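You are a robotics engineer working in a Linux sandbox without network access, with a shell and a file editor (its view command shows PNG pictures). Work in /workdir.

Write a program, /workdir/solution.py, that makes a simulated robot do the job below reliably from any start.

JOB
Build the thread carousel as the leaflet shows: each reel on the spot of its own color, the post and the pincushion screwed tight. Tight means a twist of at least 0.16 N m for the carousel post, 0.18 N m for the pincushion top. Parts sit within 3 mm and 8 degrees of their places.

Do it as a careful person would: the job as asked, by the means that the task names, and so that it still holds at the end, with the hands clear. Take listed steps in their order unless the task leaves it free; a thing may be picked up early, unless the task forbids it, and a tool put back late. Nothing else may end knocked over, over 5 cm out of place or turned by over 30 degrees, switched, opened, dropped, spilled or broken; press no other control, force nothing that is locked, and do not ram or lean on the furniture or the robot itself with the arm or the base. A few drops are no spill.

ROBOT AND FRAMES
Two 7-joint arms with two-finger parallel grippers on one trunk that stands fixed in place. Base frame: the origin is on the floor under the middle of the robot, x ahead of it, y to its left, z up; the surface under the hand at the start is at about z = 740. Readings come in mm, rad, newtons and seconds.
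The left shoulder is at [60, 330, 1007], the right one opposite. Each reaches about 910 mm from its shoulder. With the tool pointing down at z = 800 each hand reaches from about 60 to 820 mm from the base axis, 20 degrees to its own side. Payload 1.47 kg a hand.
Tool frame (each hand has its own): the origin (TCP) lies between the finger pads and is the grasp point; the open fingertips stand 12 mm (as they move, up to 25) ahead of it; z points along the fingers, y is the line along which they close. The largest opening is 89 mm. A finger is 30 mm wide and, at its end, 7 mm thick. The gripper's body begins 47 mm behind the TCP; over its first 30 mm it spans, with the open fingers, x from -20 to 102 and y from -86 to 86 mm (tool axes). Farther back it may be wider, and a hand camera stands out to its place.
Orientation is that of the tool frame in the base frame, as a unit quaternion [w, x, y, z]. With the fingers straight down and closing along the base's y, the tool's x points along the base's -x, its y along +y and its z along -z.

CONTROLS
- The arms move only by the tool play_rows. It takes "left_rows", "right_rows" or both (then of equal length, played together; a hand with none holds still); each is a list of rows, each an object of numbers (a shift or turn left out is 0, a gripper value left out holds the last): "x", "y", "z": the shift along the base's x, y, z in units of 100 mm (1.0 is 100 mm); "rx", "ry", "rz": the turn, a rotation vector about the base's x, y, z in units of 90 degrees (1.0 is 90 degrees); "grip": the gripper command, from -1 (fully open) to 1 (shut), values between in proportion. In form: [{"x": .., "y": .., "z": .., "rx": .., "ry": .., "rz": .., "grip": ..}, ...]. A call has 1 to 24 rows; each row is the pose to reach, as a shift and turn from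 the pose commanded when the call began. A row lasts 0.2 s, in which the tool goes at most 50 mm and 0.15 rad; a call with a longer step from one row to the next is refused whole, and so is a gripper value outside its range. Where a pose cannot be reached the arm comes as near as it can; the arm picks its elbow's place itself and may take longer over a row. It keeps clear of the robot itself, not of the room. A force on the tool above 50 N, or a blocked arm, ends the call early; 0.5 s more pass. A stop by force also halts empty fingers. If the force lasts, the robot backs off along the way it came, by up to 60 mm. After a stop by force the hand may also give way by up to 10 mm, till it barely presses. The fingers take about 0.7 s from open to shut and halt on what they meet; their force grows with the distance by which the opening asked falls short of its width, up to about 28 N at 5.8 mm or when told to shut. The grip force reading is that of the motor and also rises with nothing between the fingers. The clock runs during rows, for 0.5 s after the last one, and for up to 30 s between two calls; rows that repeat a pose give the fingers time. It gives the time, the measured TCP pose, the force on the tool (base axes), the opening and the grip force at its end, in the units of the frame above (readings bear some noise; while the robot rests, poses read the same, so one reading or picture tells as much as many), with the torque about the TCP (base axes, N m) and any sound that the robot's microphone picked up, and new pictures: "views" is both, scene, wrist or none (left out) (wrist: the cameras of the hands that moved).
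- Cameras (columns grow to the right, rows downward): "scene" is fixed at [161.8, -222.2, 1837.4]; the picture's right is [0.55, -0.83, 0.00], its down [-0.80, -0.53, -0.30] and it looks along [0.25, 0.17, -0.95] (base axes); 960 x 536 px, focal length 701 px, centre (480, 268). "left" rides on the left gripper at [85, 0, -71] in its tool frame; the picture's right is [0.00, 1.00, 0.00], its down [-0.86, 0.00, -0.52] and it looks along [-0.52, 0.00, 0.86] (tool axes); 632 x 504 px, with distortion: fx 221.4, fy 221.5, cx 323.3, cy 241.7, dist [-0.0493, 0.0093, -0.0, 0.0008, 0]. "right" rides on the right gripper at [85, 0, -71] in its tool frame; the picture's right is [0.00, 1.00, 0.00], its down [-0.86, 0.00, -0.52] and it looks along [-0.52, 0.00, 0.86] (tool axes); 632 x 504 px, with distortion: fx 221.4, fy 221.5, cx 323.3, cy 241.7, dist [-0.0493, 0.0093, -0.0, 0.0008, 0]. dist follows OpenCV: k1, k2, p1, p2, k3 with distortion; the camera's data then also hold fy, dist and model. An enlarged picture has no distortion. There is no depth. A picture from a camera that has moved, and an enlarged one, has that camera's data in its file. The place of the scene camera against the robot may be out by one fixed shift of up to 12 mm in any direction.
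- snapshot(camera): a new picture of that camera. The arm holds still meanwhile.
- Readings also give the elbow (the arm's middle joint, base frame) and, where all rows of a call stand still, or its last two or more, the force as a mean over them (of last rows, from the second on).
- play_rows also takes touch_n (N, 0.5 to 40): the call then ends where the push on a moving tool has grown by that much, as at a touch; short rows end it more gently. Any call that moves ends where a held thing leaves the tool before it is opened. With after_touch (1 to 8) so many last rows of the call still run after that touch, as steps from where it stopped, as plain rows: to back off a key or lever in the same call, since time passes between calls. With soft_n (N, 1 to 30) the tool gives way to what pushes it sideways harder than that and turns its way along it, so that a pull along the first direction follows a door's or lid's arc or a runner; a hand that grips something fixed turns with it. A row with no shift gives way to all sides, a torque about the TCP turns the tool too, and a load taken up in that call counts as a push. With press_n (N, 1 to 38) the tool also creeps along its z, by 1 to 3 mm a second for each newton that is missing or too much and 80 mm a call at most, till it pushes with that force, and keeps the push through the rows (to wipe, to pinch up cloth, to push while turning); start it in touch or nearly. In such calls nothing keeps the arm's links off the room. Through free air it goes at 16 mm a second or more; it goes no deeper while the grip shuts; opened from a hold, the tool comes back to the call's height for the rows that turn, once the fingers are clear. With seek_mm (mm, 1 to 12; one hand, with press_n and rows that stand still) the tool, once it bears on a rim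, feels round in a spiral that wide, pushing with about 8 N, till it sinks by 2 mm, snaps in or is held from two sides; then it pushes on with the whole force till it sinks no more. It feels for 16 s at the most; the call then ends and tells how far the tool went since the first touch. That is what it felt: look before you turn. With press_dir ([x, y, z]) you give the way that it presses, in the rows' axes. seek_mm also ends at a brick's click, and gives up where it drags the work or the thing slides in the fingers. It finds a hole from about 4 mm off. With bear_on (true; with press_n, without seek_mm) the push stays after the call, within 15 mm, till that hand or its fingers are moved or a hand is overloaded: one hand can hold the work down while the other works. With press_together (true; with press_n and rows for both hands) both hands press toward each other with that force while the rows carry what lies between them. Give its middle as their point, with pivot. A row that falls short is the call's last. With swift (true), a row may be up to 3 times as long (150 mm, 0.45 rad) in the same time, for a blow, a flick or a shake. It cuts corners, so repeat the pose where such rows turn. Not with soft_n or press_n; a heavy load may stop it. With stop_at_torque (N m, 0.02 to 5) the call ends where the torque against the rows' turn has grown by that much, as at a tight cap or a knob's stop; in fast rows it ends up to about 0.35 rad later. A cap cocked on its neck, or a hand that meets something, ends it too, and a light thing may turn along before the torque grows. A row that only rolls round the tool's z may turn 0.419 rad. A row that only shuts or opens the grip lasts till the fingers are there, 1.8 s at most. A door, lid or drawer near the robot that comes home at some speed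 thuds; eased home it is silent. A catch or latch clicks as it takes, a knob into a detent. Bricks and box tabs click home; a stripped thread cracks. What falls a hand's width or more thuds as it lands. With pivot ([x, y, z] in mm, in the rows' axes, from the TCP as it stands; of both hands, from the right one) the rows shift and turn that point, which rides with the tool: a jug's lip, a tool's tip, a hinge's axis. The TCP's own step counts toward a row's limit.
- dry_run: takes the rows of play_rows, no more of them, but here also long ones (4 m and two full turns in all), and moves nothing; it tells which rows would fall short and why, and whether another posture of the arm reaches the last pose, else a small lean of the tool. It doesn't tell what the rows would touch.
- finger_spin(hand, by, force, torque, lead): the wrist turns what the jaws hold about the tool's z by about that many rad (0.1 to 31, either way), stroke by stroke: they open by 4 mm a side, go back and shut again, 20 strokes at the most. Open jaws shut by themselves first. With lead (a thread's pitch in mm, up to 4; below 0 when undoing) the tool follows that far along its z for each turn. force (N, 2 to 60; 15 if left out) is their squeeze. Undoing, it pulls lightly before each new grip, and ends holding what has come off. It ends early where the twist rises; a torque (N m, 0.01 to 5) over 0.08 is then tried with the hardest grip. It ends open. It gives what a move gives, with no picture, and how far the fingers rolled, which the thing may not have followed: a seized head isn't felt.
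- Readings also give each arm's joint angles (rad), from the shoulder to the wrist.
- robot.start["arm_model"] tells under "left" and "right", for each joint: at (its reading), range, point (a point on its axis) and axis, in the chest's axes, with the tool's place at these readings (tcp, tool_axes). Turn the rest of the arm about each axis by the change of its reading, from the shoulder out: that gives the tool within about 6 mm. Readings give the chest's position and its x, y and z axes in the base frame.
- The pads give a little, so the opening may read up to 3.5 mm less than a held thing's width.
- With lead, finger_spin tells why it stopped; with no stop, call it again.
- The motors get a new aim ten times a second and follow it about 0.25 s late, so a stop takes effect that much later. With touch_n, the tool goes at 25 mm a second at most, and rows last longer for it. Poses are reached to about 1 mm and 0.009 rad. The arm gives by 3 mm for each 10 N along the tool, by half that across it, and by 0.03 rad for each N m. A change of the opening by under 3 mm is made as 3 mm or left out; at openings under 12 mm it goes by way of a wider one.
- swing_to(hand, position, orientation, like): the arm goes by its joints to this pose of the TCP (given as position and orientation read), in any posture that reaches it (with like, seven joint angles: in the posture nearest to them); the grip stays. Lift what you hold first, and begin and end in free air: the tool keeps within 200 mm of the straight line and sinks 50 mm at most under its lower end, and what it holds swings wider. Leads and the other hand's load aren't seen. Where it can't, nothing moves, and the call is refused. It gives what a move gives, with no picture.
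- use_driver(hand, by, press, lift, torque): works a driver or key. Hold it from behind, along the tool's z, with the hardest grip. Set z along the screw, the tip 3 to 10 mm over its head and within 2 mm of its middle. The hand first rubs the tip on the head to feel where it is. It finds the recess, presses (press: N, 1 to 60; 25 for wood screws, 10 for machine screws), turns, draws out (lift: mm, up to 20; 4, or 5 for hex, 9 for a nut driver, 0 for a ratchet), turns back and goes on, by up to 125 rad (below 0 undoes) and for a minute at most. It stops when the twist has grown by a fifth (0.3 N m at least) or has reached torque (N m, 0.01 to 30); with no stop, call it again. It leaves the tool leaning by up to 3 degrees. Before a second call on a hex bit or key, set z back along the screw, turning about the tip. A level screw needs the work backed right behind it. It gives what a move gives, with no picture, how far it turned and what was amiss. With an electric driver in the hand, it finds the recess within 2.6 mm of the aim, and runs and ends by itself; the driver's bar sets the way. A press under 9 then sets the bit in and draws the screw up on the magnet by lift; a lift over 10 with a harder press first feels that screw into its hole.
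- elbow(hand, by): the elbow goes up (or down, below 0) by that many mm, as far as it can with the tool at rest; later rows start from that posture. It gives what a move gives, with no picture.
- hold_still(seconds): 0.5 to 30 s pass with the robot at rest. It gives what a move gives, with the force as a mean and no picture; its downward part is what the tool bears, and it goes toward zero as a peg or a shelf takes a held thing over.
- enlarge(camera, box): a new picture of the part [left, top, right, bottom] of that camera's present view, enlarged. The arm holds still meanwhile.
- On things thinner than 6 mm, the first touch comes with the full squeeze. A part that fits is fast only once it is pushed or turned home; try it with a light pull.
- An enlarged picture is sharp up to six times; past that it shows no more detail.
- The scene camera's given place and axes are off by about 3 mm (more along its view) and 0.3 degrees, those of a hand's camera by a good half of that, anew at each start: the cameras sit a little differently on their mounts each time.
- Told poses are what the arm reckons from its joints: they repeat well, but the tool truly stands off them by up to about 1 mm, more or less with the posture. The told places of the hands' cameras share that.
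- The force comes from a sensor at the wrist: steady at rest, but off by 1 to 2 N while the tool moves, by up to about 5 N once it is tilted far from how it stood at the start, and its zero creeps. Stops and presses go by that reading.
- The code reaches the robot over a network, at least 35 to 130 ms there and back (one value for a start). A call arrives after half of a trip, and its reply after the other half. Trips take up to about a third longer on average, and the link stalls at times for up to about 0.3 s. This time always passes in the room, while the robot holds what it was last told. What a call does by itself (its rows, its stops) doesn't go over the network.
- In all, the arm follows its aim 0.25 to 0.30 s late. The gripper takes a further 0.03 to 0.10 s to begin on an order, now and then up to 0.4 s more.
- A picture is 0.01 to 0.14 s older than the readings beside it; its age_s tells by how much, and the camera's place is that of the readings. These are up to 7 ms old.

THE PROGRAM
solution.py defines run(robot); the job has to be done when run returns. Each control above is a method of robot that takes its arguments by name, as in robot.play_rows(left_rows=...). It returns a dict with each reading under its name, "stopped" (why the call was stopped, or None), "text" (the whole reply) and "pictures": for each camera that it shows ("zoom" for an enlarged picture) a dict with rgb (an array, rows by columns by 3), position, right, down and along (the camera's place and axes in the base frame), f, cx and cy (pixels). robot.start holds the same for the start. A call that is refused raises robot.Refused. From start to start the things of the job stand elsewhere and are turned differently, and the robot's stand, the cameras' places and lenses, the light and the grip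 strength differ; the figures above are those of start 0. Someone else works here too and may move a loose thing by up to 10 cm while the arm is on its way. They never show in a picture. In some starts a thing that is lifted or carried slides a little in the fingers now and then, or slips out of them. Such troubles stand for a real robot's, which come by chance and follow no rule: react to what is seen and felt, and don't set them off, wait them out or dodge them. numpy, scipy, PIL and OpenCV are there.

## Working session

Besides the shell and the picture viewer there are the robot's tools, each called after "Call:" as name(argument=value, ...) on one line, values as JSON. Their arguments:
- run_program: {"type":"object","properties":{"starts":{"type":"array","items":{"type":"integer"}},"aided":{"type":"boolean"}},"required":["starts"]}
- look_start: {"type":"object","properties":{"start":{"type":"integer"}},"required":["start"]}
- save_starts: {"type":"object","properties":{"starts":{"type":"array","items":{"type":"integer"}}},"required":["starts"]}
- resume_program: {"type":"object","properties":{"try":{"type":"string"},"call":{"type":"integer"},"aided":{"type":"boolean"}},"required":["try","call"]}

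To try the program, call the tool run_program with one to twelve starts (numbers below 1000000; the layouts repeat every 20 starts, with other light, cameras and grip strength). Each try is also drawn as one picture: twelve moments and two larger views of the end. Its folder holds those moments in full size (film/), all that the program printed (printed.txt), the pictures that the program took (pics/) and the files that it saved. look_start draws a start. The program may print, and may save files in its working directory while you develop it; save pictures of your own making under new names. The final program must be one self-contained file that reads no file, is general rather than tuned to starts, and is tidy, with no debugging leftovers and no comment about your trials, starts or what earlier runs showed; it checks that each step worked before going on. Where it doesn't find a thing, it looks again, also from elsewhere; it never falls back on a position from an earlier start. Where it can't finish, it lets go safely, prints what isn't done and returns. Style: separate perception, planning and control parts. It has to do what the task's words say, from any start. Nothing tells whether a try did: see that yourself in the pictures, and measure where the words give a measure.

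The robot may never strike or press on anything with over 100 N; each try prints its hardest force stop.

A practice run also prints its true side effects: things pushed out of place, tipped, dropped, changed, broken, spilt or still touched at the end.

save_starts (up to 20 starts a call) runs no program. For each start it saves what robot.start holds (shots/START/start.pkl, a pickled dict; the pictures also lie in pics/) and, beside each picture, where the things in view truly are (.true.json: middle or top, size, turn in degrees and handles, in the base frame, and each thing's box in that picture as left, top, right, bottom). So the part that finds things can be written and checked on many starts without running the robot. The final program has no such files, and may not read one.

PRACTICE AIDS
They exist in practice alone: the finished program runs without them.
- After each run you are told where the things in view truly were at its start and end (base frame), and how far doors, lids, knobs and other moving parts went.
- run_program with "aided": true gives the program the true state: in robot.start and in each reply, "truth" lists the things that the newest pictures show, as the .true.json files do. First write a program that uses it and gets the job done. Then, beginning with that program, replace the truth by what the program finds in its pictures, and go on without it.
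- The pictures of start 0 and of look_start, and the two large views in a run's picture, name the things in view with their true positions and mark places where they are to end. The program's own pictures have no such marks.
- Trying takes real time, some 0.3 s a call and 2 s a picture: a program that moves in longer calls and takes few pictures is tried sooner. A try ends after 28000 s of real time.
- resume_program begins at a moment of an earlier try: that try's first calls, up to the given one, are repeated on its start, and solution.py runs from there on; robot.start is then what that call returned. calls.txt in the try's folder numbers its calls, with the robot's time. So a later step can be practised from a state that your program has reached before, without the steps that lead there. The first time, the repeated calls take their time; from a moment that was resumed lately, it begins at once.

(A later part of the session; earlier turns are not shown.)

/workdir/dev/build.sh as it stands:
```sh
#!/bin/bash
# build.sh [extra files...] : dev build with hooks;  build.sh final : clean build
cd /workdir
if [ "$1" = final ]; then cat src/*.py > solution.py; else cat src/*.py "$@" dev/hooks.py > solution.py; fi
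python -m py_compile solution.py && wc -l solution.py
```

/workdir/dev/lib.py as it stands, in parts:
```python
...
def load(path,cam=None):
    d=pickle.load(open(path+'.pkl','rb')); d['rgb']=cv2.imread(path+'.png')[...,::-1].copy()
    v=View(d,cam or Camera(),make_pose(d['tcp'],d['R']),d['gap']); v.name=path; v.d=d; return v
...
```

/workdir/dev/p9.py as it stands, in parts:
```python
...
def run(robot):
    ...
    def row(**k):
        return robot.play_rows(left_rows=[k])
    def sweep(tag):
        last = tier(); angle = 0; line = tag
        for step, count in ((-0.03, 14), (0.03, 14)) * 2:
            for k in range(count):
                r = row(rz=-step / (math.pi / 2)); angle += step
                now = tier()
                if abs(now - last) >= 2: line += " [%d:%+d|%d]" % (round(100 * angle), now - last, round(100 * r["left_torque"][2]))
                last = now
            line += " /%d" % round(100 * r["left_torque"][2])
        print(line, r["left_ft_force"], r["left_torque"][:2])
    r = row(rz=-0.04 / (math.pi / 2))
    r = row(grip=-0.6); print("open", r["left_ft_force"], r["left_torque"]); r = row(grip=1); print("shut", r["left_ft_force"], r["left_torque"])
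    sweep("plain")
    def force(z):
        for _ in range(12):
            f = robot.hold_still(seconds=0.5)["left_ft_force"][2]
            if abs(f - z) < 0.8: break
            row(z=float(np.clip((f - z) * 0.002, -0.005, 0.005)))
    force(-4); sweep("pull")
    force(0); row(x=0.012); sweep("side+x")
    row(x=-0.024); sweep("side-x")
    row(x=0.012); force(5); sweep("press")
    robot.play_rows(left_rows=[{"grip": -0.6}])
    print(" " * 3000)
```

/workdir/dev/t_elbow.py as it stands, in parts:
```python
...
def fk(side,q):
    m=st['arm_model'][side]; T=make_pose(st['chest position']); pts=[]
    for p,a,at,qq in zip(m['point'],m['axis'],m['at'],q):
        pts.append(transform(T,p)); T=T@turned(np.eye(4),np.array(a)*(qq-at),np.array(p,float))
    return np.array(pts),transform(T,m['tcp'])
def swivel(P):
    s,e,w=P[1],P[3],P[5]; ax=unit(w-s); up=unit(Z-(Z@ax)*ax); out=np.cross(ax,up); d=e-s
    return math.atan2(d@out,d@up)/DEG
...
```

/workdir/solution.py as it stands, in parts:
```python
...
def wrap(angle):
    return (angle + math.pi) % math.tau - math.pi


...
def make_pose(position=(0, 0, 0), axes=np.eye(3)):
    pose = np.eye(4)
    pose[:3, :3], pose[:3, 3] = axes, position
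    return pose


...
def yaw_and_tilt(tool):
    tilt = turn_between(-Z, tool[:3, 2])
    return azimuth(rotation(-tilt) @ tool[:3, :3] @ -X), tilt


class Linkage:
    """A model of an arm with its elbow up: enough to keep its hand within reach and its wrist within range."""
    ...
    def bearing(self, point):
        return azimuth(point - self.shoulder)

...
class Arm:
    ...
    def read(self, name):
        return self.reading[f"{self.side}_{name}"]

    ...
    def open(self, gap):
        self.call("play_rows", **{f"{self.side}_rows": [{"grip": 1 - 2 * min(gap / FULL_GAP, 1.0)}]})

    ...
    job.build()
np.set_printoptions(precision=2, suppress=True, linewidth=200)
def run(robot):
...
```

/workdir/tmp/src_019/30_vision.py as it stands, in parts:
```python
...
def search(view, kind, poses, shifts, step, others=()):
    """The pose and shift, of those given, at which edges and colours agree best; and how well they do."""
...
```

```bash
cd /workdir; cat runs/031_start7/printed.txt | cut -c1-700 | sed 's/  */ /g' | head -40
```

```text
open [-0.9, 0.5, 0.0] [-0.08, -0.14, -0.01]
shut [-0.9, 0.5, 0.1] [-0.09, -0.15, -0.01]
plain [-3:+4|-7] [-6:+2|-25] [-12:+2|-19] [-15:+2|-18] [-18:+2|-16] [-21:+2|-14] [-27:+2|-9] [-30:+2|-8] [-36:+2|-3] [-39:+2|-4] [-42:+2|-5] /-5 [-39:-2|1] [-33:-2|3] [-30:-2|5] [-27:-2|7] [-21:-2|11] [-18:-2|12] [-12:-2|15] [-9:-2|18] [-3:-2|21] [0:-2|23] /23 [-6:+2|-22] [-9:+2|-21] [-15:+2|-17] [-18:+2|-16] [-21:+2|-13] [-27:+2|-10] [-30:+2|-8] [-36:+2|-4] [-39:+2|-4] [-42:+2|-4] /-4 [-39:-2|1] [-33:-2|3] [-30:-2|5] [-24:-2|8] [-21:-2|11] [-18:-2|13] [-12:-2|17] [-9:-2|17] [-3:-2|21] [0:-2|23] /23 [-0.7, 0.5, 0.1] [-0.11, -0.09]
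pull [-6:+2|-23] [-9:+2|-20] [-15:+2|-17] [-18:+2|-15] [-21:+2|-14] [-24:+2|-10] [-30:+2|-8] [-36:+2|-5] [-39:+2|-5] [-42:+2|-5] /-5 [-39:-2|1] [-33:-2|2] [-30:-2|5] [-27:-2|6] [-21:-2|10] [-18:-2|13] [-12:-2|15] [-6:-2|18] [-3:-2|20] [0:-2|23] /23 [-6:+2|-22] [-9:+2|-22] [-15:+2|-17] [-18:+2|-16] [-21:+2|-13] [-27:+2|-10] [-30:+2|-8] [-36:+2|-5] [-39:+2|-4] [-42:+2|-4] /-4 [-39:-2|2] [-36:-2|2] [-30:-2|6] [-24:-2|8] [-21:-2|12] [-18:-2|13] [-12:-2|16] [-9:-2|18] [-3:-2|21] [0:-2|22] /22 [-0.8, 0.3, -3.6] [-0.11, -0.11]
side+x [-6:+2|-23] [-9:+2|-22] [-15:+2|-17] [-18:+2|-15] [-21:+2|-15] [-27:+2|-10] [-30:+2|-7] [-33:+2|-7] [-39:+2|-4] [-42:+2|-4] /-4 [-39:-2|2] [-36:-2|1] [-30:-2|5] [-24:-2|8] [-21:-2|11] [-18:-2|12] [-12:-2|16] [-9:-2|18] [-3:-2|22] [0:-2|23] /23 [-6:+2|-23] [-9:+2|-20] [-15:+2|-16] [-18:+2|-16] [-21:+2|-13] [-24:+2|-12] [-30:+2|-9] [-33:+2|-5] [-36:+2|-4] [-42:+2|-5] /-5 [-39:-2|1] [-33:-2|3] [-30:-2|5] [-24:-2|9] [-21:-2|10] [-15:-2|14] [-12:-2|16] [-6:-2|18] [-3:-2|22] [0:-2|21] /21 [-0.7, 0.7, -0.6] [-0.14, -0.1]
side-x [-3:+2|-23] [-9:+2|-22] [-15:+2|-19] [-18:+2|-17] [-21:+2|-15] [-24:+2|-12] [-30:+2|-9] [-36:+2|-5] [-39:+2|-4] [-42:+2|-5] /-5 [-39:-2|2] [-33:-2|3] [-30:-2|5] [-24:-2|9] [-21:-2|12] [-18:-2|13] [-12:-2|17] [-9:-2|19] [-3:-2|21] [0:-2|24] /24 [-6:+2|-24] [-9:+2|-24] [-15:+2|-18] [-18:+2|-17] [-21:+2|-14] [-27:+2|-11] [-30:+2|-9] [-36:+2|-5] [-39:+2|-5] [-42:+2|-4] /-4 [-39:-2|2] [-33:-2|4] [-30:-2|5] [-27:-2|8] [-21:-2|11] [-18:-2|14] [-12:-2|16] [-9:-2|16] [-3:-2|22] [0:-2|21] /21 [0.2, 1.1, -0.4] [-0.15, -0.11]
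press [-9:+7|-6] [-33:+6|-6] [-36:+5|-4] /-5 [-21:+6|-1] [-3:+9|0] [0:+16|1] /1 [-6:+13|-4] [-15:-5|-3] [-21:+12|-5] [-27:+3|-5] [-33:+2|-5] [-39:+2|-6] [-42:+2|-5] /-5 [-36:-2|2] [-33:-2|3] [-30:-2|1] [-24:-2|2] [-21:-2|2] [-15:-2|2] [-12:-2|3] [-6:-2|2] [-3:-2|2] [0:-2|1] /1 [-0.9, 1.5, 3.1] [-0.13, -0.07]
 
```

```bash
cd /workdir; python - <<'EOF'
s=open('dev/p9.py').read()
i=s.index('    r = row(rz=-0.04'); j=s.index('    def force')
s=s[:i]+'    robot.play_rows(left_rows=[{"rz": 0.2 / (math.pi / 2)}, {"rz": 0.42 / (math.pi / 2)}])\n'+s[j:]
s=s.replace("((-0.03, 14), (0.03, 14)) * 2","((0.03, 14), (-0.03, 14)) * 3")
i=s.index('    force(-4)'); j=s.index('    robot.play_rows(left_rows=[{"grip": -0.6}])')
s=s[:i]+'    force(-4); sweep("pull4"); force(-2); sweep("pull2"); force(0); sweep("plain")\n'+s[j:]
open('dev/p9.py','w').write(s)
EOF
cat src/*.py dev/p9.py > solution.py
```

```text
(no output)
```

Call:
resume_program(try="020_start7", call=621, aided=true)

```text
start 7: the program ran to its end; ended at 1076 s after 536 calls; force stops 0; side effects: none; picture: runs/032_start7/film.png
truly, at the start (base frame, mm): quilting thread reel middle [392.0, 265.0, 763.0], turned 9.0 degrees; quilting thread reel middle [606.0, 262.0, 763.0], turned -134.0 degrees; quilting thread reel middle [644.0, -77.0, 763.0], turned -18.0 degrees; quilting thread reel middle [307.0, 276.0, 763.0], turned -56.0 degrees; quilting thread reel middle [385.0, 193.0, 763.0], turned -103.0 degrees; quilting thread reel middle [435.0, 425.0, 763.0], turned 75.0 degrees; quilting thread reel middle [369.0, 325.0, 763.0], turned -35.0 degrees; quilting thread reel middle [508.0, 401.0, 763.0], turned 164.0 degrees; upper tier middle [465.0, -137.0, 751.0], turned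 2.0 degrees; brass thimble middle [614.0, -126.0, 751.0], turned 159.0 degrees; wound bobbin middle [369.0, -432.0, 746.0], turned -6.0 degrees; wound bobbin middle [729.0, -184.0, 746.0], turned 151.0 degrees; brass thimble middle [331.0, -43.0, 751.0], turned -137.0 degrees; wound bobbin middle [426.0, -286.0, 746.0], turned 179.0 degrees; wound bobbin middle [633.0, 16.0, 746.0], turned -88.0 degrees; ribbon roll middle [346.0, -157.0, 750.0], turned 0.0 degrees
truly, at the end (base frame, mm): quilting thread reel middle [400.0, 50.0, 787.0], turned 93.0 degrees; quilting thread reel middle [421.0, -3.0, 787.0], turned 179.0 degrees; quilting thread reel middle [474.0, -23.0, 787.0], turned -102.0 degrees; quilting thread reel middle [526.0, -2.0, 787.0], turned -119.0 degrees; quilting thread reel middle [548.0, 50.0, 787.0], turned -7.0 degrees; quilting thread reel middle [526.0, 102.0, 787.0], turned 75.0 degrees; quilting thread reel middle [474.0, 124.0, 787.0], turned -12.0 degrees; quilting thread reel middle [422.0, 103.0, 787.0], turned 67.0 degrees; upper tier middle [474.0, 50.0, 860.0], turned 19.0 degrees; wound bobbin middle [519.0, 42.0, 862.0], turned -124.0 degrees; brass thimble middle [503.0, 83.0, 867.0], turned -23.0 degrees; wound bobbin middle [459.0, 92.0, 862.0], turned 11.0 degrees; wound bobbin middle [431.0, 58.0, 862.0], turned 172.0 degrees; ribbon roll middle [475.0, 50.0, 881.0], turned 85.0 degrees; rolled tape measure middle [475.0, 50.0, 901.0], turned 136.0 degrees; carousel post middle [474.0, 50.0, 844.0], turned -2.0 degrees
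```

```bash
cd /workdir; cat runs/032_start7/printed.txt | cut -c1-700 | sed 's/  */ /g' | head -40
```

```text
pull4 [6:+11|3] [15:-8|6] /22 /-8 /15 [36:+9|-19] [33:-3|10] [24:+8|-16] /-11 /22 [12:+9|-4] [9:+6|-10] /-9 [-0.6, 0.6, -5.7] [-0.13, -0.14]
pull2 [18:+6|10] [24:-2|14] [30:-2|17] [33:-2|18] [39:-2|22] /24 [21:+9|-18] [18:+2|-15] [12:+2|-13] [9:+2|-9] [3:+2|-6] [0:+2|-5] /-5 [3:-2|4] [6:-2|5] [12:-2|10] [18:-2|13] [21:-2|15] [27:-2|19] [30:-2|20] /26 [33:+8|-18] [27:+2|-15] [24:+2|-14] [18:+2|-10] [15:+2|-8] [9:+2|-4] [6:+2|-5] [3:+2|-4] /-4 [6:-2|1] [12:-2|3] [15:-2|5] [18:-2|7] [24:-2|11] [27:-2|13] [33:-2|16] [36:-2|18] [42:-2|22] /22 [36:+2|-22] [30:+2|-18] [27:+2|-15] [24:+2|-14] [18:+2|-10] [15:+2|-8] [12:+2|-6] [6:+2|-5] [3:+2|-4] /-4 [-0.6, 0.5, -2.7] [-0.09, -0.1]
plain [6:-2|3] [9:-2|3] [15:-2|5] [21:-2|10] [24:-2|12] [27:-2|13] [33:-2|17] [36:-2|18] [42:-2|21] /21 [36:+2|-21] [30:+2|-18] [27:+2|-16] [24:+2|-14] [18:+2|-10] [15:+2|-8] [9:+2|-3] [6:+2|-4] [3:+2|-5] [0:+2|-3] /-3 [3:-2|3] [6:-2|2] [12:-2|3] [15:-2|6] [18:-2|8] [24:-2|11] [27:-2|14] [33:-2|16] [39:-2|19] [42:-2|21] /21 [36:+2|-23] [30:+2|-17] [27:+2|-16] [24:+2|-14] [18:+2|-10] [15:+2|-8] [9:+2|-4] [6:+2|-4] [3:+2|-4] /-6 [6:-2|2] [9:-2|2] [15:-2|5] [18:-2|7] [24:-2|10] [27:-2|12] [33:-2|14] [36:-2|18] [42:-2|21] /21 [33:+2|-20] [30:+2|-17] [27:+2|-16] [21:+2|-11] [18:+2|-12] [15:+2|-9] [9:+2|-4] [6:+2|-5] [3:+2|-5] /-4 [-0.5, 0.9, 0.3] [-0.14, -0.09]
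 
```

```bash
cd /workdir; cat > tmp/t.py <<'EOF'
import pickle,re,sys,numpy as np
exec(open('/workdir/solution.py').read().split('np.set_printoptions(precision=2')[0])
for r in ['020_start1','020_start6','020_start7','020_start11','019_start0','019_start3','019_start4']:
    t=open(f'runs/{r}/printed.txt').read()
    t=t[t.rindex('pick pincushion'):]
    v=re.findall(r'settle pincushion (v\d+)',t)
    tw=re.findall(r'twists \[(.*?)\]',t)
    n=len(re.findall(r'stroke \[',t))
    if len(v)<2: print(r,t[-900:].strip()); continue
    d=pickle.load(open(f'runs/{r}/{v[-1]}.pkl','rb'))
    L=Linkage(np.array([60,330 if d['side']=='left' else -330,1007.]))
    tool=make_pose(d['tcp'],d['R']); yaw=yaw_and_tilt(tool)[0]
    roll=wrap(L.bearing(d['tcp'])+math.pi-yaw)
    print(r,d['side'],n,'roll',round(roll,3),'total',round(n*4.6+roll+2.3,2),'j7',d['q'][6],tw, re.findall(r' in \[.*?\]',t))
EOF
python tmp/t.py
```

```text
020_start1 left 4 roll -1.563 total 19.14 j7 1.59 ['0.   0.3  0.29'] [' in [-0.33  0.09  3.5 ]']
020_start6 left 4 roll -1.494 total 19.21 j7 1.473 ['0.   0.26 0.25 0.28 0.26 0.28 0.27'] [' in [0.09 0.21 3.49]']
020_start7 left 4 roll -1.558 total 19.14 j7 1.569 ['0.   0.06 0.2  0.27 0.28'] [' in [ 0.1  -0.02  3.01]']
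020_start11 left 4 roll -1.304 total 19.4 j7 1.288 ['0.   0.26 0.29'] [' in [ 0.   -0.03  3.13]']
019_start0 left 5 roll -1.451 total 23.85 j7 1.822 ['0.   0.22 0.14 0.16 0.27 0.3 '] [' in [-0.97 -0.55  3.67]']
019_start3 left 5 roll -1.357 total 23.94 j7 1.843 ['0.   0.23 0.26 0.25 0.25 0.32 0.41'] [' in [-0.26 -0.14  3.11]']
019_start4 left 5 roll -0.776 total 24.52 j7 1.251 ['0.   0.24 0.36 0.6 '] [' in [-0.3  -0.14  3.35]']
```

```bash
cd /workdir; cat > dev/p9.py <<'EOF'
np.set_printoptions(precision=2, suppress=True, linewidth=200)
def run(robot):
    def state():
        T = robot.snapshot(camera="left")["truth"]
        return " ".join("%d" % v for v in [t["yaw"] for t in T if "reel" in t["name"]][:1] + [t["yaw"] for t in T if "tier" in t["name"]] + [t["yaw"] for t in T if "bobbin" in t["name"]])
    def turn(total, rows):
        r = robot.play_rows(left_rows=[{"rz": -total * (k + 1) / rows / (math.pi / 2)} for k in range(rows)])
        print(total, r["left_joint angles"][6], r["left_torque"], r["left_ft_force"], state(), r["stopped"], [r[k] for k in r if "sound" in k or "hear" in k])
    turn(-0.78, 2)
    for total, rows in ((1.17, 3), (0.39, 1), (0.39, 1), (0.39, 1), (-1.95, 5), (1.95, 5), (-1.95, 5), (1.95, 5), (-1.95, 5), (1.95, 5)):
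        turn(total, rows)
    robot.play_rows(left_rows=[{"grip": -0.6}]); print(state())
    print(" " * 3000)
EOF
cat src/*.py dev/p9.py > solution.py
```

```text
(no output)
```

Call:
resume_program(try="020_start7", call=621, aided=true)

```text
start 7: the program ran to its end; ended at 824 s after 24 calls; force stops 0; side effects: none; picture: runs/033_start7/film.png
truly, at the start (base frame, mm): quilting thread reel middle [392.0, 265.0, 763.0], turned 9.0 degrees; quilting thread reel middle [606.0, 262.0, 763.0], turned -134.0 degrees; quilting thread reel middle [644.0, -77.0, 763.0], turned -18.0 degrees; quilting thread reel middle [307.0, 276.0, 763.0], turned -56.0 degrees; quilting thread reel middle [385.0, 193.0, 763.0], turned -103.0 degrees; quilting thread reel middle [435.0, 425.0, 763.0], turned 75.0 degrees; quilting thread reel middle [369.0, 325.0, 763.0], turned -35.0 degrees; quilting thread reel middle [508.0, 401.0, 763.0], turned 164.0 degrees; upper tier middle [465.0, -137.0, 751.0], turned 2.0 degrees; brass thimble middle [614.0, -126.0, 751.0], turned 159.0 degrees; wound bobbin middle [369.0, -432.0, 746.0], turned -6.0 degrees; wound bobbin middle [729.0, -184.0, 746.0], turned 151.0 degrees; brass thimble middle [331.0, -43.0, 751.0], turned -137.0 degrees; wound bobbin middle [426.0, -286.0, 746.0], turned 179.0 degrees; wound bobbin middle [633.0, 16.0, 746.0], turned -88.0 degrees; ribbon roll middle [346.0, -157.0, 750.0], turned 0.0 degrees
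truly, at the end (base frame, mm): quilting thread reel middle [401.0, 56.0, 787.0], turned 89.0 degrees; quilting thread reel middle [418.0, 2.0, 787.0], turned 174.0 degrees; quilting thread reel middle [468.0, -24.0, 787.0], turned -106.0 degrees; quilting thread reel middle [522.0, -6.0, 787.0], turned -123.0 degrees; quilting thread reel middle [549.0, 44.0, 787.0], turned -12.0 degrees; quilting thread reel middle [531.0, 98.0, 787.0], turned 70.0 degrees; quilting thread reel middle [481.0, 124.0, 787.0], turned -17.0 degrees; quilting thread reel middle [427.0, 107.0, 787.0], turned 63.0 degrees; upper tier middle [475.0, 50.0, 860.0], turned -36.0 degrees; brass thimble middle [429.0, 54.0, 867.0], turned 176.0 degrees; wound bobbin middle [448.0, 14.0, 862.0], turned 48.0 degrees; wound bobbin middle [493.0, 9.0, 862.0], turned 157.0 degrees; brass thimble middle [519.0, 45.0, 867.0], turned -107.0 degrees; wound bobbin middle [501.0, 87.0, 862.0], turned 174.0 degrees; wound bobbin middle [456.0, 92.0, 862.0], turned -70.0 degrees; ribbon roll middle [475.0, 50.0, 881.0], turned 30.0 degrees
```

```bash
cd /workdir; cat runs/033_start7/printed.txt | cut -c1-700 | sed 's/  */ /g' | head -40
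```

```text
-0.78 2.529 [-0.08, -0.12, -0.01] [0.0, 0.6, 0.4] 93 -30 55 179 -64 None []
1.17 1.375 [-0.06, -0.08, 0.55] [-1.0, 0.3, 0.1] 93 -31 53 161 178 -65 None []
0.39 0.997 [-0.06, -0.1, 0.82] [-0.8, -0.1, -0.1] 93 -32 53 161 177 -65 None []
0.39 0.595 [-0.1, -0.1, 0.48] [-1.0, 0.5, -0.1] 90 -34 50 158 175 -68 None []
0.39 0.208 [-0.05, -0.08, 0.43] [-1.6, 2.8, 1.2] 89 -36 48 156 173 -70 None []
-1.95 2.143 [-0.19, -0.16, -0.05] [0.0, 0.9, 0.0] 89 75 158 -93 -77 40 None []
1.95 0.206 [-0.05, -0.12, 0.38] [-0.9, 0.1, 0.0] 89 -36 48 157 173 -70 None []
-1.95 2.145 [-0.09, -0.14, 0.01] [-0.5, 0.4, 0.7] 89 75 158 -93 -76 40 None []
1.95 0.206 [-0.09, -0.13, 0.4] [-1.2, 0.0, 0.1] 89 -36 48 157 174 -70 None []
-1.95 2.138 [-0.09, -0.12, -0.05] [-0.4, 0.2, 0.0] 89 75 158 -94 -77 40 None []
1.95 0.206 [-0.12, -0.12, 0.42] [-1.2, 0.2, 0.0] 89 -36 48 157 174 -70 None []
89 -36 48 157 174 -70
 
```

```bash
cd /workdir; grep -H -B4 -A5 "left the tool\|slipped out" runs/019_start*/printed.txt runs/020_start*/printed.txt | sed 's/runs\///; s/printed.txt//; s/  */ /g' | cut -c1-260 | head -50; grep -H TROUBLE runs/019_start*/printed.txt runs/020_start*/printed.txt | sed 's/runs\///; s/printed.txt//; s/  */ /g' | cut -c1-160
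```

```text
019_start6/-STEP 6 red reel t=374.1
019_start6/- pick red reel left 60 0 54
019_start6/- settle red reel v058 [461.36 274.54 739.97] [-0.3 -2.38 -0.03] -0.0 0.91 0.92
019_start6/- grip 31.0 27.7 [0.3, -0.3, 0.4] [0.251, 0.134, -0.11, 2.48, 0.024, 0.534, -1.976] [331.41 0. 0.53 -1.95]
019_start6/: ! stop 386.1 stopped in row 4 (left hand): the held thing left the tool; the commanded pose is now the measured one
019_start6/:TROUBLE red reel: the left hand was stopped: stopped in row 4 (left hand): the held thing left the tool; the commanded pose is now the measured one
019_start6/- posture [2.124, 0.606, -2.712, 2.436, 0.248, 1.279, -2.302]
019_start6/-stock [] v059
019_start6/-[('red reel', [462.0, 303.0, 756.0], 90, 0.82)]
019_start6/-STEP 6 red reel t=413.6
019_start6/- shift lying red reel left 30 1 56 [465. 300. 740.] 0.0
019_start0/:TROUBLE teal reel: the teal reel is not where it was
019_start0/:TROUBLE black bobbin: the right hand fell short by 5 mm
019_start0/:TROUBLE black bobbin: the right hand fell short by 6 mm
019_start0/:TROUBLE black bobbin: the right hand can't get the black bobbin to its place
019_start0/:TROUBLE ribbon roll: the ribbon roll has stuck 4 mm above its seat
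019_start3/:TROUBLE black bobbin: the right hand fell short by 5 mm
019_start4/:TROUBLE black bobbin: the left hand fell short by 5 mm
019_start4/:TROUBLE white bobbin: the right hand fell short by 5 mm
019_start4/:TROUBLE white bobbin: the right hand fell short by 6 mm
019_start5/:TROUBLE white bobbin: the right hand fell short by 6 mm
019_start5/:TROUBLE pincushion: the left arm refused: row 1 steps farther than a row can; nothing moved
019_start6/:TROUBLE red reel: the left hand was stopped: stopped in row 4 (left hand): the held thing left the tool; the commanded pose is now the measured one
019_start6/:TROUBLE black bobbin: the fingers have missed the black bobbin
019_start6/:TROUBLE black bobbin: the right hand can't get the black bobbin to its place
020_start1/:TROUBLE post: neither hand can stand the post up
020_start10/:TROUBLE blue reel: the base is not where it was
020_start10/:TROUBLE blue reel: the base is not where it was
020_start10/:TROUBLE blue reel: the base is not where it was
020_start10/:TROUBLE blue reel: the blue reel is not where it was
020_start11/:TROUBLE tape measure: the right hand fell short by 4 mm
020_start2/:TROUBLE blue reel: the blue reel is not where it was
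020_start2/:TROUBLE white bobbin: the right hand was stopped: stopped in row 16 (right hand): the arm was blocked; the commanded pose is now the measured one
020_start7/:TROUBLE white bobbin: the white bobbin is not where it was
020_start8/:TROUBLE green reel: the left hand can't get the green reel to its place
020_start8/:TROUBLE green reel: the left hand fell short by 4 mm
020_start9/:TROUBLE post: something is in the way of the post
```

```bash
cd /workdir; grep -E "grip|posture|TROUBLE|^STEP| pick|shift ly" runs/020_start8/printed.txt | sed 's/  */ /g' | cut -c1-150 | head -40; cat dev/t_elbow.py | head -40; python - <<'EOF'
import pickle
for s in range(20):
    d=pickle.load(open(f'/workdir/shots/{s}/start.pkl','rb'))
    print(s,d['left_joint angles'],d['right_joint angles'])
print(d['arm_model']['left'])
EOF
```

```text
STEP 0 post t=95.8
 shift lying post right 22 1 50.6 [ 480. -480. 740.] 0.0
 grip 26.4 [0.1, 0.0, 0.6] [0.974, -0.843, -1.539, 2.88, -1.822, 0.836, -1.515]
 posture [1.522, -1.332, -1.705, 1.546, -0.108, 1.726, -1.752]
 pick post right 276 0 36
 grip 8.1 [0.6, 0.3, 0.5] [-0.365, 0.033, 0.023, 2.258, -0.002, 0.853, -2.018]
STEP 1 blue reel t=229.3
 pick blue reel left 60 0 54
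 grip 31.2 [0.2, 0.1, -0.1] [2.032, -0.695, -1.899, 2.271, -0.927, 0.866, -1.335]
STEP 2 teal reel t=256.0
 pick teal reel right 324 0 54
 grip 30.4 [0.2, 0.5, 0.2] [0.353, 0.757, 0.236, 1.504, -0.204, 0.904, -1.855]
STEP 3 green reel t=283.5
 pick green reel left 36 0 54
 grip 31.6 [0.0, 0.0, 0.2] [2.384, -0.894, -1.798, 2.229, -1.096, 1.025, -1.257]
TROUBLE green reel: the left hand can't get the green reel to its place
STEP 3 green reel t=333.6
 pick green reel left 36 0 54
 grip 31.6 [-0.2, 0.3, 0.4] [2.297, -1.075, -1.696, 2.246, -1.236, 1.175, -1.211]
TROUBLE green reel: the left hand fell short by 4 mm
exec(open('/workdir/dev/lib.py').read())
st=pickle.load(open('shots/0/start.pkl','rb'))
def fk(side,q):
    m=st['arm_model'][side]; T=make_pose(st['chest position']); pts=[]
    for p,a,at,qq in zip(m['point'],m['axis'],m['at'],q):
        pts.append(transform(T,p)); T=T@turned(np.eye(4),np.array(a)*(qq-at),np.array(p,float))
    return np.array(pts),transform(T,m['tcp'])
def swivel(P):
    s,e,w=P[1],P[3],P[5]; ax=unit(w-s); up=unit(Z-(Z@ax)*ax); out=np.cross(ax,up); d=e-s
    return math.atan2(d@out,d@up)/DEG
if __name__=='__main__':
  print(fk('right',st['right_joint angles'])[0],st['right_elbow'])
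  for r in sys.argv[1:]:
    rows={'left':[],'right':[]}
    for f in sorted(glob.glob(f'runs/{r}/v*.pkl')):
        d=pickle.load(open(f,'rb')); P,t=fk(d['side'],d['q']); rows[d['side']].append((d['time'],swivel(P),P[3,1],P[5,1],t[1]))
    for s,v in rows.items():
        v=np.array(v); print(r,s,'max|y| elbow,wrist',np.abs(v[:,2:4]).max(0).round(),'swivel',v[::max(1,len(v)//22),1].round().astype(int),v[-1].round())
0 [0.754, -0.29, -0.108, 1.995, -0.031, 1.435, -2.487] [1.222, -0.489, -0.93, 2.173, -0.403, 1.299, -2.676]
1 [0.717, -0.131, -0.204, 1.96, -0.028, 1.311, -2.62] [1.412, -0.511, -0.841, 2.129, -0.38, 1.384, -2.428]
2 [1.648, -0.457, -1.227, 2.089, -0.454, 1.248, -2.527] [1.379, -0.593, -0.77, 2.042, -0.4, 1.552, -2.431]
3 [0.717, 0.091, 0.154, 1.576, -0.014, 1.477, -2.271] [-1.026, -0.812, 0.454, 2.403, 0.326, 1.501, 2.417]
4 [0.756, -0.291, -0.11, 1.981, -0.031, 1.452, -2.489] [1.421, -0.489, -0.871, 2.178, -0.38, 1.312, -2.428]
5 [0.745, -0.141, -0.25, 2.112, -0.037, 1.168, -2.63] [-1.08, -0.408, 0.885, 2.014, 0.316, 1.403, 2.85]
6 [0.71, -0.141, -0.208, 2.03, -0.031, 1.25, -2.627] [1.401, -0.433, -1.15, 2.138, -0.421, 1.22, -2.702]
7 [0.7, -0.192, -0.225, 2.082, -0.045, 1.248, -2.649] [1.491, -0.41, -0.885, 2.023, -0.319, 1.395, -2.436]
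8 [0.597, -0.105, 0.136, 1.796, 0.01, 1.447, -2.412] [-1.459, 0.728, 1.805, 1.974, -0.714, 1.419, -2.59]
9 [1.351, -0.356, -1.141, 2.126, -0.349, 1.192, -2.773] [0.956, -0.178, -0.443, 2.023, -0.079, 1.281, -2.599]
10 [0.632, -0.176, 0.059, 1.983, 0.01, 1.333, -2.454] [1.246, -0.881, -0.675, 2.204, -0.506, 1.679, -2.426]
11 [0.545, 0.176, 0.175, 1.47, -0.031, 1.497, -2.423] [-1.276, -0.36, 0.84, 2.204, 0.284, 1.199, 2.566]
12 [0.499, 0.014, 0.087, 1.969, -0.002, 1.159, -2.555] [1.121, -0.759, -0.857, 2.269, -0.553, 1.45, -2.646]
13 [0.695, -0.169, -0.222, 2.152, -0.04, 1.155, -2.649] [1.401, -0.543, -0.791, 2.021, -0.377, 1.527, -2.436]
14 [0.44, 0.08, 0.215, 1.702, -0.017, 1.361, -2.484] [1.028, -0.726, -0.684, 2.19, -0.433, 1.557, -2.655]
15 [0.595, -0.187, -0.405, 2.093, -0.079, 1.222, -2.918] [0.532, -0.077, 0.003, 1.916, 0.0, 1.3, -2.604]
16 [0.686, -0.209, -0.236, 2.19, -0.052, 1.155, -2.667] [1.456, -0.298, -0.878, 2.039, -0.236, 1.304, -2.478]
17 [0.695, -0.173, -0.223, 2.142, -0.042, 1.169, -2.649] [1.295, -0.716, -0.735, 2.173, -0.457, 1.545, -2.429]
18 [1.173, -0.714, -0.672, 2.21, -0.421, 1.531, -2.492] [0.463, -0.07, 0.073, 1.951, 0.005, 1.26, -2.608]
19 [0.686, -0.271, -0.243, 2.011, -0.065, 1.395, -2.679] [1.749, -0.538, -1.51, 1.916, -0.559, 1.306, -2.73]
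{'at': [0.68539, -0.27018, -0.24173, 2.01044, -0.06475, 1.39434, -2.67821], 'range': [[-3.05433, 3.05433], [-2.02458, 2.05949], [-3.05433, 3.05433], [-0.05236, 3.15905], [-3.05433, 3.05433], [-1.65806, 3.10669], [-3.05433, 3.05433]], 'point': [[60.0, 330.0, 0.0], [60.0, 330.0, 0.0], [-0.5, 379.5, 282.4], [45.5, 358.1, 296.0], [361.5, 205.8, 312.0], [361.5, 205.8, 312.0], [429.4, 171.8, 214.9]], 'axis': [[0.0, 0.0, -1.0], [0.6329, 0.7742, 0.0], [0.2066, -0.1689, -0.9637], [0.4359, 0.8977, -0.0639], [-0.8806, 0.4401, 0.1757], [0.447, 0.8945, -0.0002], [0.0003, 0.0001, 1.0]], 'slides': [False, False, False, False, False, False, False], 'tcp': [429.4, 171.8, 65.1], 'tool_axes': [[-1.0, 0.0, 0.0003], [0.0, 1.0, -0.0001], [-0.0003, -0.0001, -1.0]]}
```

```bash
cd /workdir; dev/build.sh >/dev/null; cat > tmp/t.py <<'EOF'
__name__='x'
exec(open('/workdir/dev/t_elbow.py').read())
for f in sorted(glob.glob('runs/020_start8/v*.pkl'))[:75]:
    d=pickle.load(open(f,'rb'))
    if d['side']=='left': P,t=fk('left',d['q']); print(f[-8:-4],d['time'],d['tcp'].round(),d['q'],round(swivel(P)),P[3].round())
EOF
python tmp/t.py | awk 'NR%2==1 || NR>10' | head -24; python dev/t_elbow.py 020_start{1,2,6,7,9,10,11} | tail -14 | cut -c1-220
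```

```text
v000 10.0 [ 440.  480. 1000.] [-0.398, -0.227, 0.021, 2.187, 0.003, 1.18, -1.95] 0 [  47.  323. 1304.]
v002 12.2 [ 480.  289. 1001.] [-0.195, -0.185, 0.274, 2.135, 0.054, 1.189, -1.518] 3 [  59.  315. 1304.]
v004 14.3 [ 480.  179. 1000.] [-0.086, -0.106, 0.412, 2.053, 0.047, 1.189, -1.264] 3 [  79.  310. 1303.]
v006 16.2 [ 480.   69. 1000.] [0.038, 0.072, 0.532, 1.873, -0.037, 1.208, -0.988] -2 [ 125.  301. 1296.]
v008 18.1 [ 480.  -40. 1000.] [0.188, 0.346, 0.646, 1.576, -0.22, 1.292, -0.702] -13 [ 190.  273. 1268.]
v025 84.7 [382. -67. 918.] [0.326, 0.22, 0.599, 1.96, -0.145, 1.002, -1.806] -8 [ 151.  268. 1283.]
v026 87.2 [ 407. -132.  899.] [0.716, 0.654, 0.398, 1.337, -0.377, 1.454, -0.843] -14 [ 210.  172. 1210.]
v027 89.7 [488. -93. 905.] [0.499, 0.752, 0.328, 1.157, -0.003, 1.489, -0.433] -13 [ 260.  202. 1187.]
v028 93.0 [472. -18. 914.] [0.49, 0.202, 0.166, 1.993, 0.183, 0.829, 0.525] -2 [ 153.  271. 1284.]
v029 95.8 [404. -10. 918.] [0.686, -0.023, 0.169, 2.286, -0.367, 0.695, 2.11] 0 [  89.  295. 1301.]
v039 237.1 [502. 284. 831.] [1.906, -0.642, -1.738, 2.265, -0.822, 0.937, -1.401] -37 [ 169.  485. 1236.]
v040 241.6 [501. 282. 786.] [2.032, -0.695, -1.899, 2.271, -0.927, 0.866, -1.335] -37 [ 194.  488. 1221.]
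v041 246.9 [478.  13. 867.] [2.784, -0.635, -1.974, 1.92, -0.67, 1.058, -0.63] -34 [ 255.  351. 1231.]
v042 246.9 [478.  13. 867.] [2.784, -0.635, -1.974, 1.92, -0.67, 1.058, -0.63] -34 [ 255.  351. 1231.]
v043 256.0 [477.   2. 855.] [2.829, -0.677, -1.993, 1.902, -0.719, 1.058, -0.578] -36 [ 265.  346. 1222.]
v049 292.2 [453. 111. 830.] [2.311, -0.855, -1.67, 2.215, -1.002, 1.103, -1.306] -50 [ 250.  461. 1195.]
v050 296.3 [451. 109. 785.] [2.384, -0.894, -1.798, 2.229, -1.096, 1.025, -1.257] -50 [ 266.  455. 1181.]
v051 300.3 [449. 119. 845.] [2.251, -0.838, -1.613, 2.232, -0.969, 1.122, -1.328] -49 [ 239.  467. 1201.]
v052 312.8 [ 440.  480. 1000.] [1.206, -0.946, -1.131, 2.114, -0.827, 1.566, -1.253] -63 [  24.  557. 1196.]
v053 312.8 [ 440.  480. 1000.] [1.206, -0.946, -1.131, 2.114, -0.827, 1.566, -1.253] -63 [  24.  557. 1196.]
v054 315.1 [ 480.  290. 1000.] [1.593, -0.716, -1.182, 2.093, -0.663, 1.41, -0.927] -47 [ 112.  506. 1241.]
v055 315.1 [ 480.  290. 1000.] [1.593, -0.716, -1.182, 2.093, -0.663, 1.41, -0.927] -47 [ 112.  506. 1241.]
v056 317.2 [ 480.  180. 1000.] [1.873, -0.555, -1.283, 2.023, -0.548, 1.332, -0.791] -37 [ 150.  450. 1264.]
v057 317.2 [ 480.  180. 1000.] [1.873, -0.555, -1.283, 2.023, -0.548, 1.332, -0.791] -37 [ 150.  450. 1264.]
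020_start1 left max|y| elbow,wrist [559. 487.] swivel [  0   3  -2 -13 -11 -39 -21   5  19 -32  14 -15   2 -20 -23  13 -11  -7  -4   4   1  -6 -17  -7  -4] [821.  -4. 293.  71.  22.]
020_start1 right max|y| elbow,wrist [496. 634.] swivel [  0  -3  13  18  17  18  -4 -23   6  -2   1   4  -1  -2 -13  -4   0 -10  -2   0   0   2 -10   0] [ 725.    0. -290.  -93.   -5.]
020_start2 left max|y| elbow,wrist [468. 475.] swivel [  0   4  -2 -13  -7  31 -12  -5  10 -28 -32  -2   4  -2   1  -4   0 -11   7  10   2   1] [470.  -1. 319. 245. 224.]
020_start2 right max|y| elbow,wrist [393. 468.] swivel [  0  -4  -3   2  13  28  41 -44   1  21   3  16   7   3  -1  -5 -20 -20 -20 -23 -18 -18  -6 -17 -17  -6 -22 -22] [ 577.  -23. -110.  139.  188.]
020_start6 left max|y| elbow,wrist [408. 458.] swivel [  0   4   3  -2 -13   1 -10   9  15  16  29  32  34  29  30  14  25  25  12 -15   0   7   3  -7   8   2   7   1   1   1   2   1] [772.   1. 303. 115.  73.]
020_start6 right max|y| elbow,wrist [610. 504.] swivel [  0  -3   2  13  21  18   7  -3  10  -1   1  -3   3  -2   0   4   0   0   0   2  -3   2   0  -2   3  -1 -14  -1] [ 672.   -1. -248.   -5.   50.]
020_start7 left max|y| elbow,wrist [482. 455.] swivel [  0   3  -3 -13 -10 -29 -28   0 -12 -11  -2  -6   1  -3   0   5  -3 -12   0  -4   1  -1  -7  -1  -1  -1] [816.  -1. 290. 113.  74.]
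020_start7 right max|y| elbow,wrist [513. 598.] swivel [  0  -3  14  25 -29  -5  58  40  63  81  77  16   2  -2  10   5   4  15  10  12  11   6   9] [ 717.    9. -260.   11.   53.]
020_start9 left max|y| elbow,wrist [323. 452.] swivel [  0   0   4   4   3   3  -3  -3 -13 -13   1 -10 -10   0   9] [ 90.   9. 315. 144.  93.]
020_start9 right max|y| elbow,wrist [579. 645.] swivel [  0   0  -3  -3  -3  -3   2   2  13  13  13   5  21   7   0 -19 -24  47  48] [ 120.   48. -579. -630. -435.]
020_start10 left max|y| elbow,wrist [609. 516.] swivel [  0   4  -2 -14 -13 -38 -30 -39 -28 -32 -57 -68 -53 -37 -40 -61 -80 -58 -52 -78 -75 -67 -59] [560. -59. 338.  32. -40.]
020_start10 right max|y| elbow,wrist [589. 644.] swivel [ 0 -3  2 13 17 47 -1  1 25  1 -2  2  3 -1  1  7  1  0  5  8  0  0] [ 572.    3. -249.  -13.   39.]
020_start11 left max|y| elbow,wrist [431. 454.] swivel [  0   3  -2 -13 -16 -52 -41   5 -19 -23 -13 -26 -15 -28 -14   3 -11  -5 -14 -12 -12   1   2  -8   0  -5   2] [849.   2. 232.  17. -30.]
020_start11 right max|y| elbow,wrist [626. 727.] swivel [ 0 -3  2 13 17 28  0  4 -3  1  6  2 -2  1 -3  4  0  0  5  0  1  4  0  7  0  7  0  0] [ 751.    3. -250.  -12.   40.]
```

```bash
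cd /workdir; grep -B14 -A6 "TROUBLE" runs/020_start11/printed.txt | sed 's/  */ /g' | cut -c1-200; echo; head -14 runs/020_start1/printed.txt | sed 's/  */ /g' | cut -c1-1100; python - <<'EOF'
import re,glob
for d in sorted(glob.glob('/workdir/runs/0[12][90]_start*')):
    t=open(d+'/printed.txt').read()
    m=re.search(r"\[\('base', \[(\d+)\.0, (-?\d+)\.0.*",t)
    if not m: continue
    P=[(n,float(x),float(y)) for n,x,y in re.findall(r"\('([a-z ]+)', \[(-?\d+\.\d), (-?\d+\.\d)",m.group(0))]
    yb=P[0][2]; print(d[-11:],P[0][1:],'x',min(p[1] for p in P),max(p[1] for p in P),'dy',min(p[2] for p in P)-yb,max(p[2] for p in P)-yb, [p for p in P if p[0]=='post'])
EOF
```

```text
STEP 17 tape measure t=675.9
 pick tape measure right 252 0 70
 settle tape measure v130 [ 311.32 -535.02 739.8 ] [ 1.65 0.18 -0.2 ] 0.0 0.76 0.72
 grip 46.8 [0.2, -0.2, 0.0] [-0.096, -0.028, -0.6, 2.775, -0.037, 0.386, -1.92]
 held v131 [-0.19 -0.01 0.15] 0.81 0.68
 settle base v132 [474.28 -50.42 739.83] [ 0.3 -0.16 -0.17] -0.0 0.98 0.75
 settle post v133 [474.43 -50.25 763.83] [-0.07 -0.02 0. ] -0.0 0.86 0.84
 held v134 [ 0.26 -0.18 -0.08] 0.80 0.75
 above [ 0.26 -0.14 34.89]
 lower 890.5 [475.27 -50.04 910.63] [-0.1, -0.4, 0.2]
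 lower 890.5 [475.21 -49.97 910.62] [-0.4, -0.5, 0.1]
 ! 720.3 {'the right tool went since the first touch': [-0.2, -1.0, -2.6]}
 SEEK [474.62 -50.63 887.43] [0.3, 1.4, 6.7] 720.3 None
 in [ 0.2 -0.38 -3.4 ] [0.3, 1.4, 6.7] 46.4 False
TROUBLE tape measure: the right hand fell short by 4 mm
stock [] v135
[]
STEP 17 tape measure t=750.9
STEP 18 pincushion t=750.9
 pick pincushion left 48 0 75.6
 settle pincushion v155 [438.74 223.78 739.86] [ 0.15 0.04 -0.14] 0.0 0.74 0.67

stock [] v000
[('base', [424.0, 2.0, 769.0], 0, 0.7), ('upper tier', [441.0, -229.0, 751.0], 0, 0.86), ('post', [427.0, -410.0, 755.0], 93, 0.6), ('pincushion', [606.0, 240.0, 764.0], 0, 0.59), ('tape measure', [708.0, -315.0, 750.0], 0, 0.75), ('ribbon roll', [252.0, -332.0, 750.0], 0, 0.64), ('red reel', [476.0, 187.0, 762.0], 0, 1.0), ('yellow reel', [252.0, 300.0, 762.0], 0, 0.82), ('teal reel', [262.0, 215.0, 762.0], 0, 0.82), ('pink reel', [581.0, 94.0, 762.0], 0, 0.78), ('blue reel', [341.0, 306.0, 762.0], 0, 0.73), ('orange reel', [322.0, 188.0, 762.0], 0, 0.71), ('green reel', [384.0, 220.0, 763.0], 0, 0.68), ('purple reel', [453.0, 327.0, 763.0], 0, 0.66), ('thimble', [556.0, -240.0, 751.0], 0, 0.83), ('thimble', [593.0, -119.0, 751.0], 0, 0.67), ('black bobbin', [407.0, -355.0, 746.0], 0, 0.62), ('black bobbin', [299.0, -195.0, 746.0], 0, 0.62), ('white bobbin', [543.0, -346.0, 746.0], 0, 0.85), ('white bobbin', [503.0, -468.0, 746.0], 0, 0.76)]
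calibrated right [-0.6 -1.77 -1.82] [-0. 0.06 0.05] [425.13 -0.26 740.04] 0.11
calibrated left [-1.35 -1.61 -2.38] [-0.14 0.06 0.03] [425.29 0.35 739.86] 0.16
STEP 0 post t=87.8
 shift lying post right 0 0 50.6 [ 380.32 -366.27 759.91] 1.6301375213627038
 settle post v030 [ 506.57 -401.36 759.92] [-0.09 3.04 0. ] 0.7 0.70 0.77
 grip 26.5 [0.1, 0.1, 0.1] [1.892, -0.353, -2.136, 2.463, -0.576, 0.559, 0.148]
 held v031 [ 0.13 -0.25 0.02] 0.69 0.63
 loose [ 0.1 -0.25 0. ] [ 0. -0.06 0.08] 0.69
 held v032 [-0.45 0.47 -0.03] 0.71 0.68
 SLID [-0.49 0.47 -0.12] [ 0. -0.25 0.07] 0.73
 down [-0.04 0.25 -0.21] stopped in row 6 (right hand): the force on the tool changed
TROUBLE post: neither hand can stand the post up
/019_start0 (424.0, -52.0) x 253.0 596.0 dy -475.0 398.0 [('post', 570.0, -413.0)]
/019_start2 (477.0, 149.0) x 289.0 675.0 dy -464.0 342.0 [('post', 437.0, -41.0)]
/019_start3 (424.0, -97.0) x 239.0 618.0 dy -469.0 391.0 [('post', 615.0, -353.0)]
/019_start4 (424.0, 52.0) x 229.0 602.0 dy -425.0 456.0 [('post', 386.0, -327.0)]
/019_start5 (424.0, -50.0) x 239.0 605.0 dy -436.0 397.0 [('post', 339.0, -395.0)]
/019_start6 (425.0, 52.0) x 230.0 679.0 dy -466.0 418.0 [('post', 230.0, -222.0)]
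/020_start1 (424.0, 2.0) x 252.0 708.0 dy -470.0 325.0 [('post', 427.0, -410.0)]
020_start10 (426.0, -48.0) x 243.0 640.0 dy -454.0 453.0 [('post', 304.0, -260.0)]
020_start11 (474.0, -51.0) x 303.0 716.0 dy -484.0 461.0 [('post', 498.0, -521.0)]
/020_start2 (476.0, 149.0) x 289.0 675.0 dy -464.0 342.0 [('post', 436.0, -39.0)]
/020_start6 (425.0, 52.0) x 230.0 679.0 dy -466.0 418.0 [('post', 230.0, -222.0)]
/020_start7 (474.0, 50.0) x 307.0 737.0 dy -444.0 375.0 [('post', 484.0, -394.0)]
/020_start8 (428.0, -51.0) x 239.0 604.0 dy -479.0 418.0 [('post', 348.0, -416.0)]
/020_start9 (427.0, 50.0) x 246.0 662.0 dy -478.0 409.0 [('post', 378.0, -428.0)]
```

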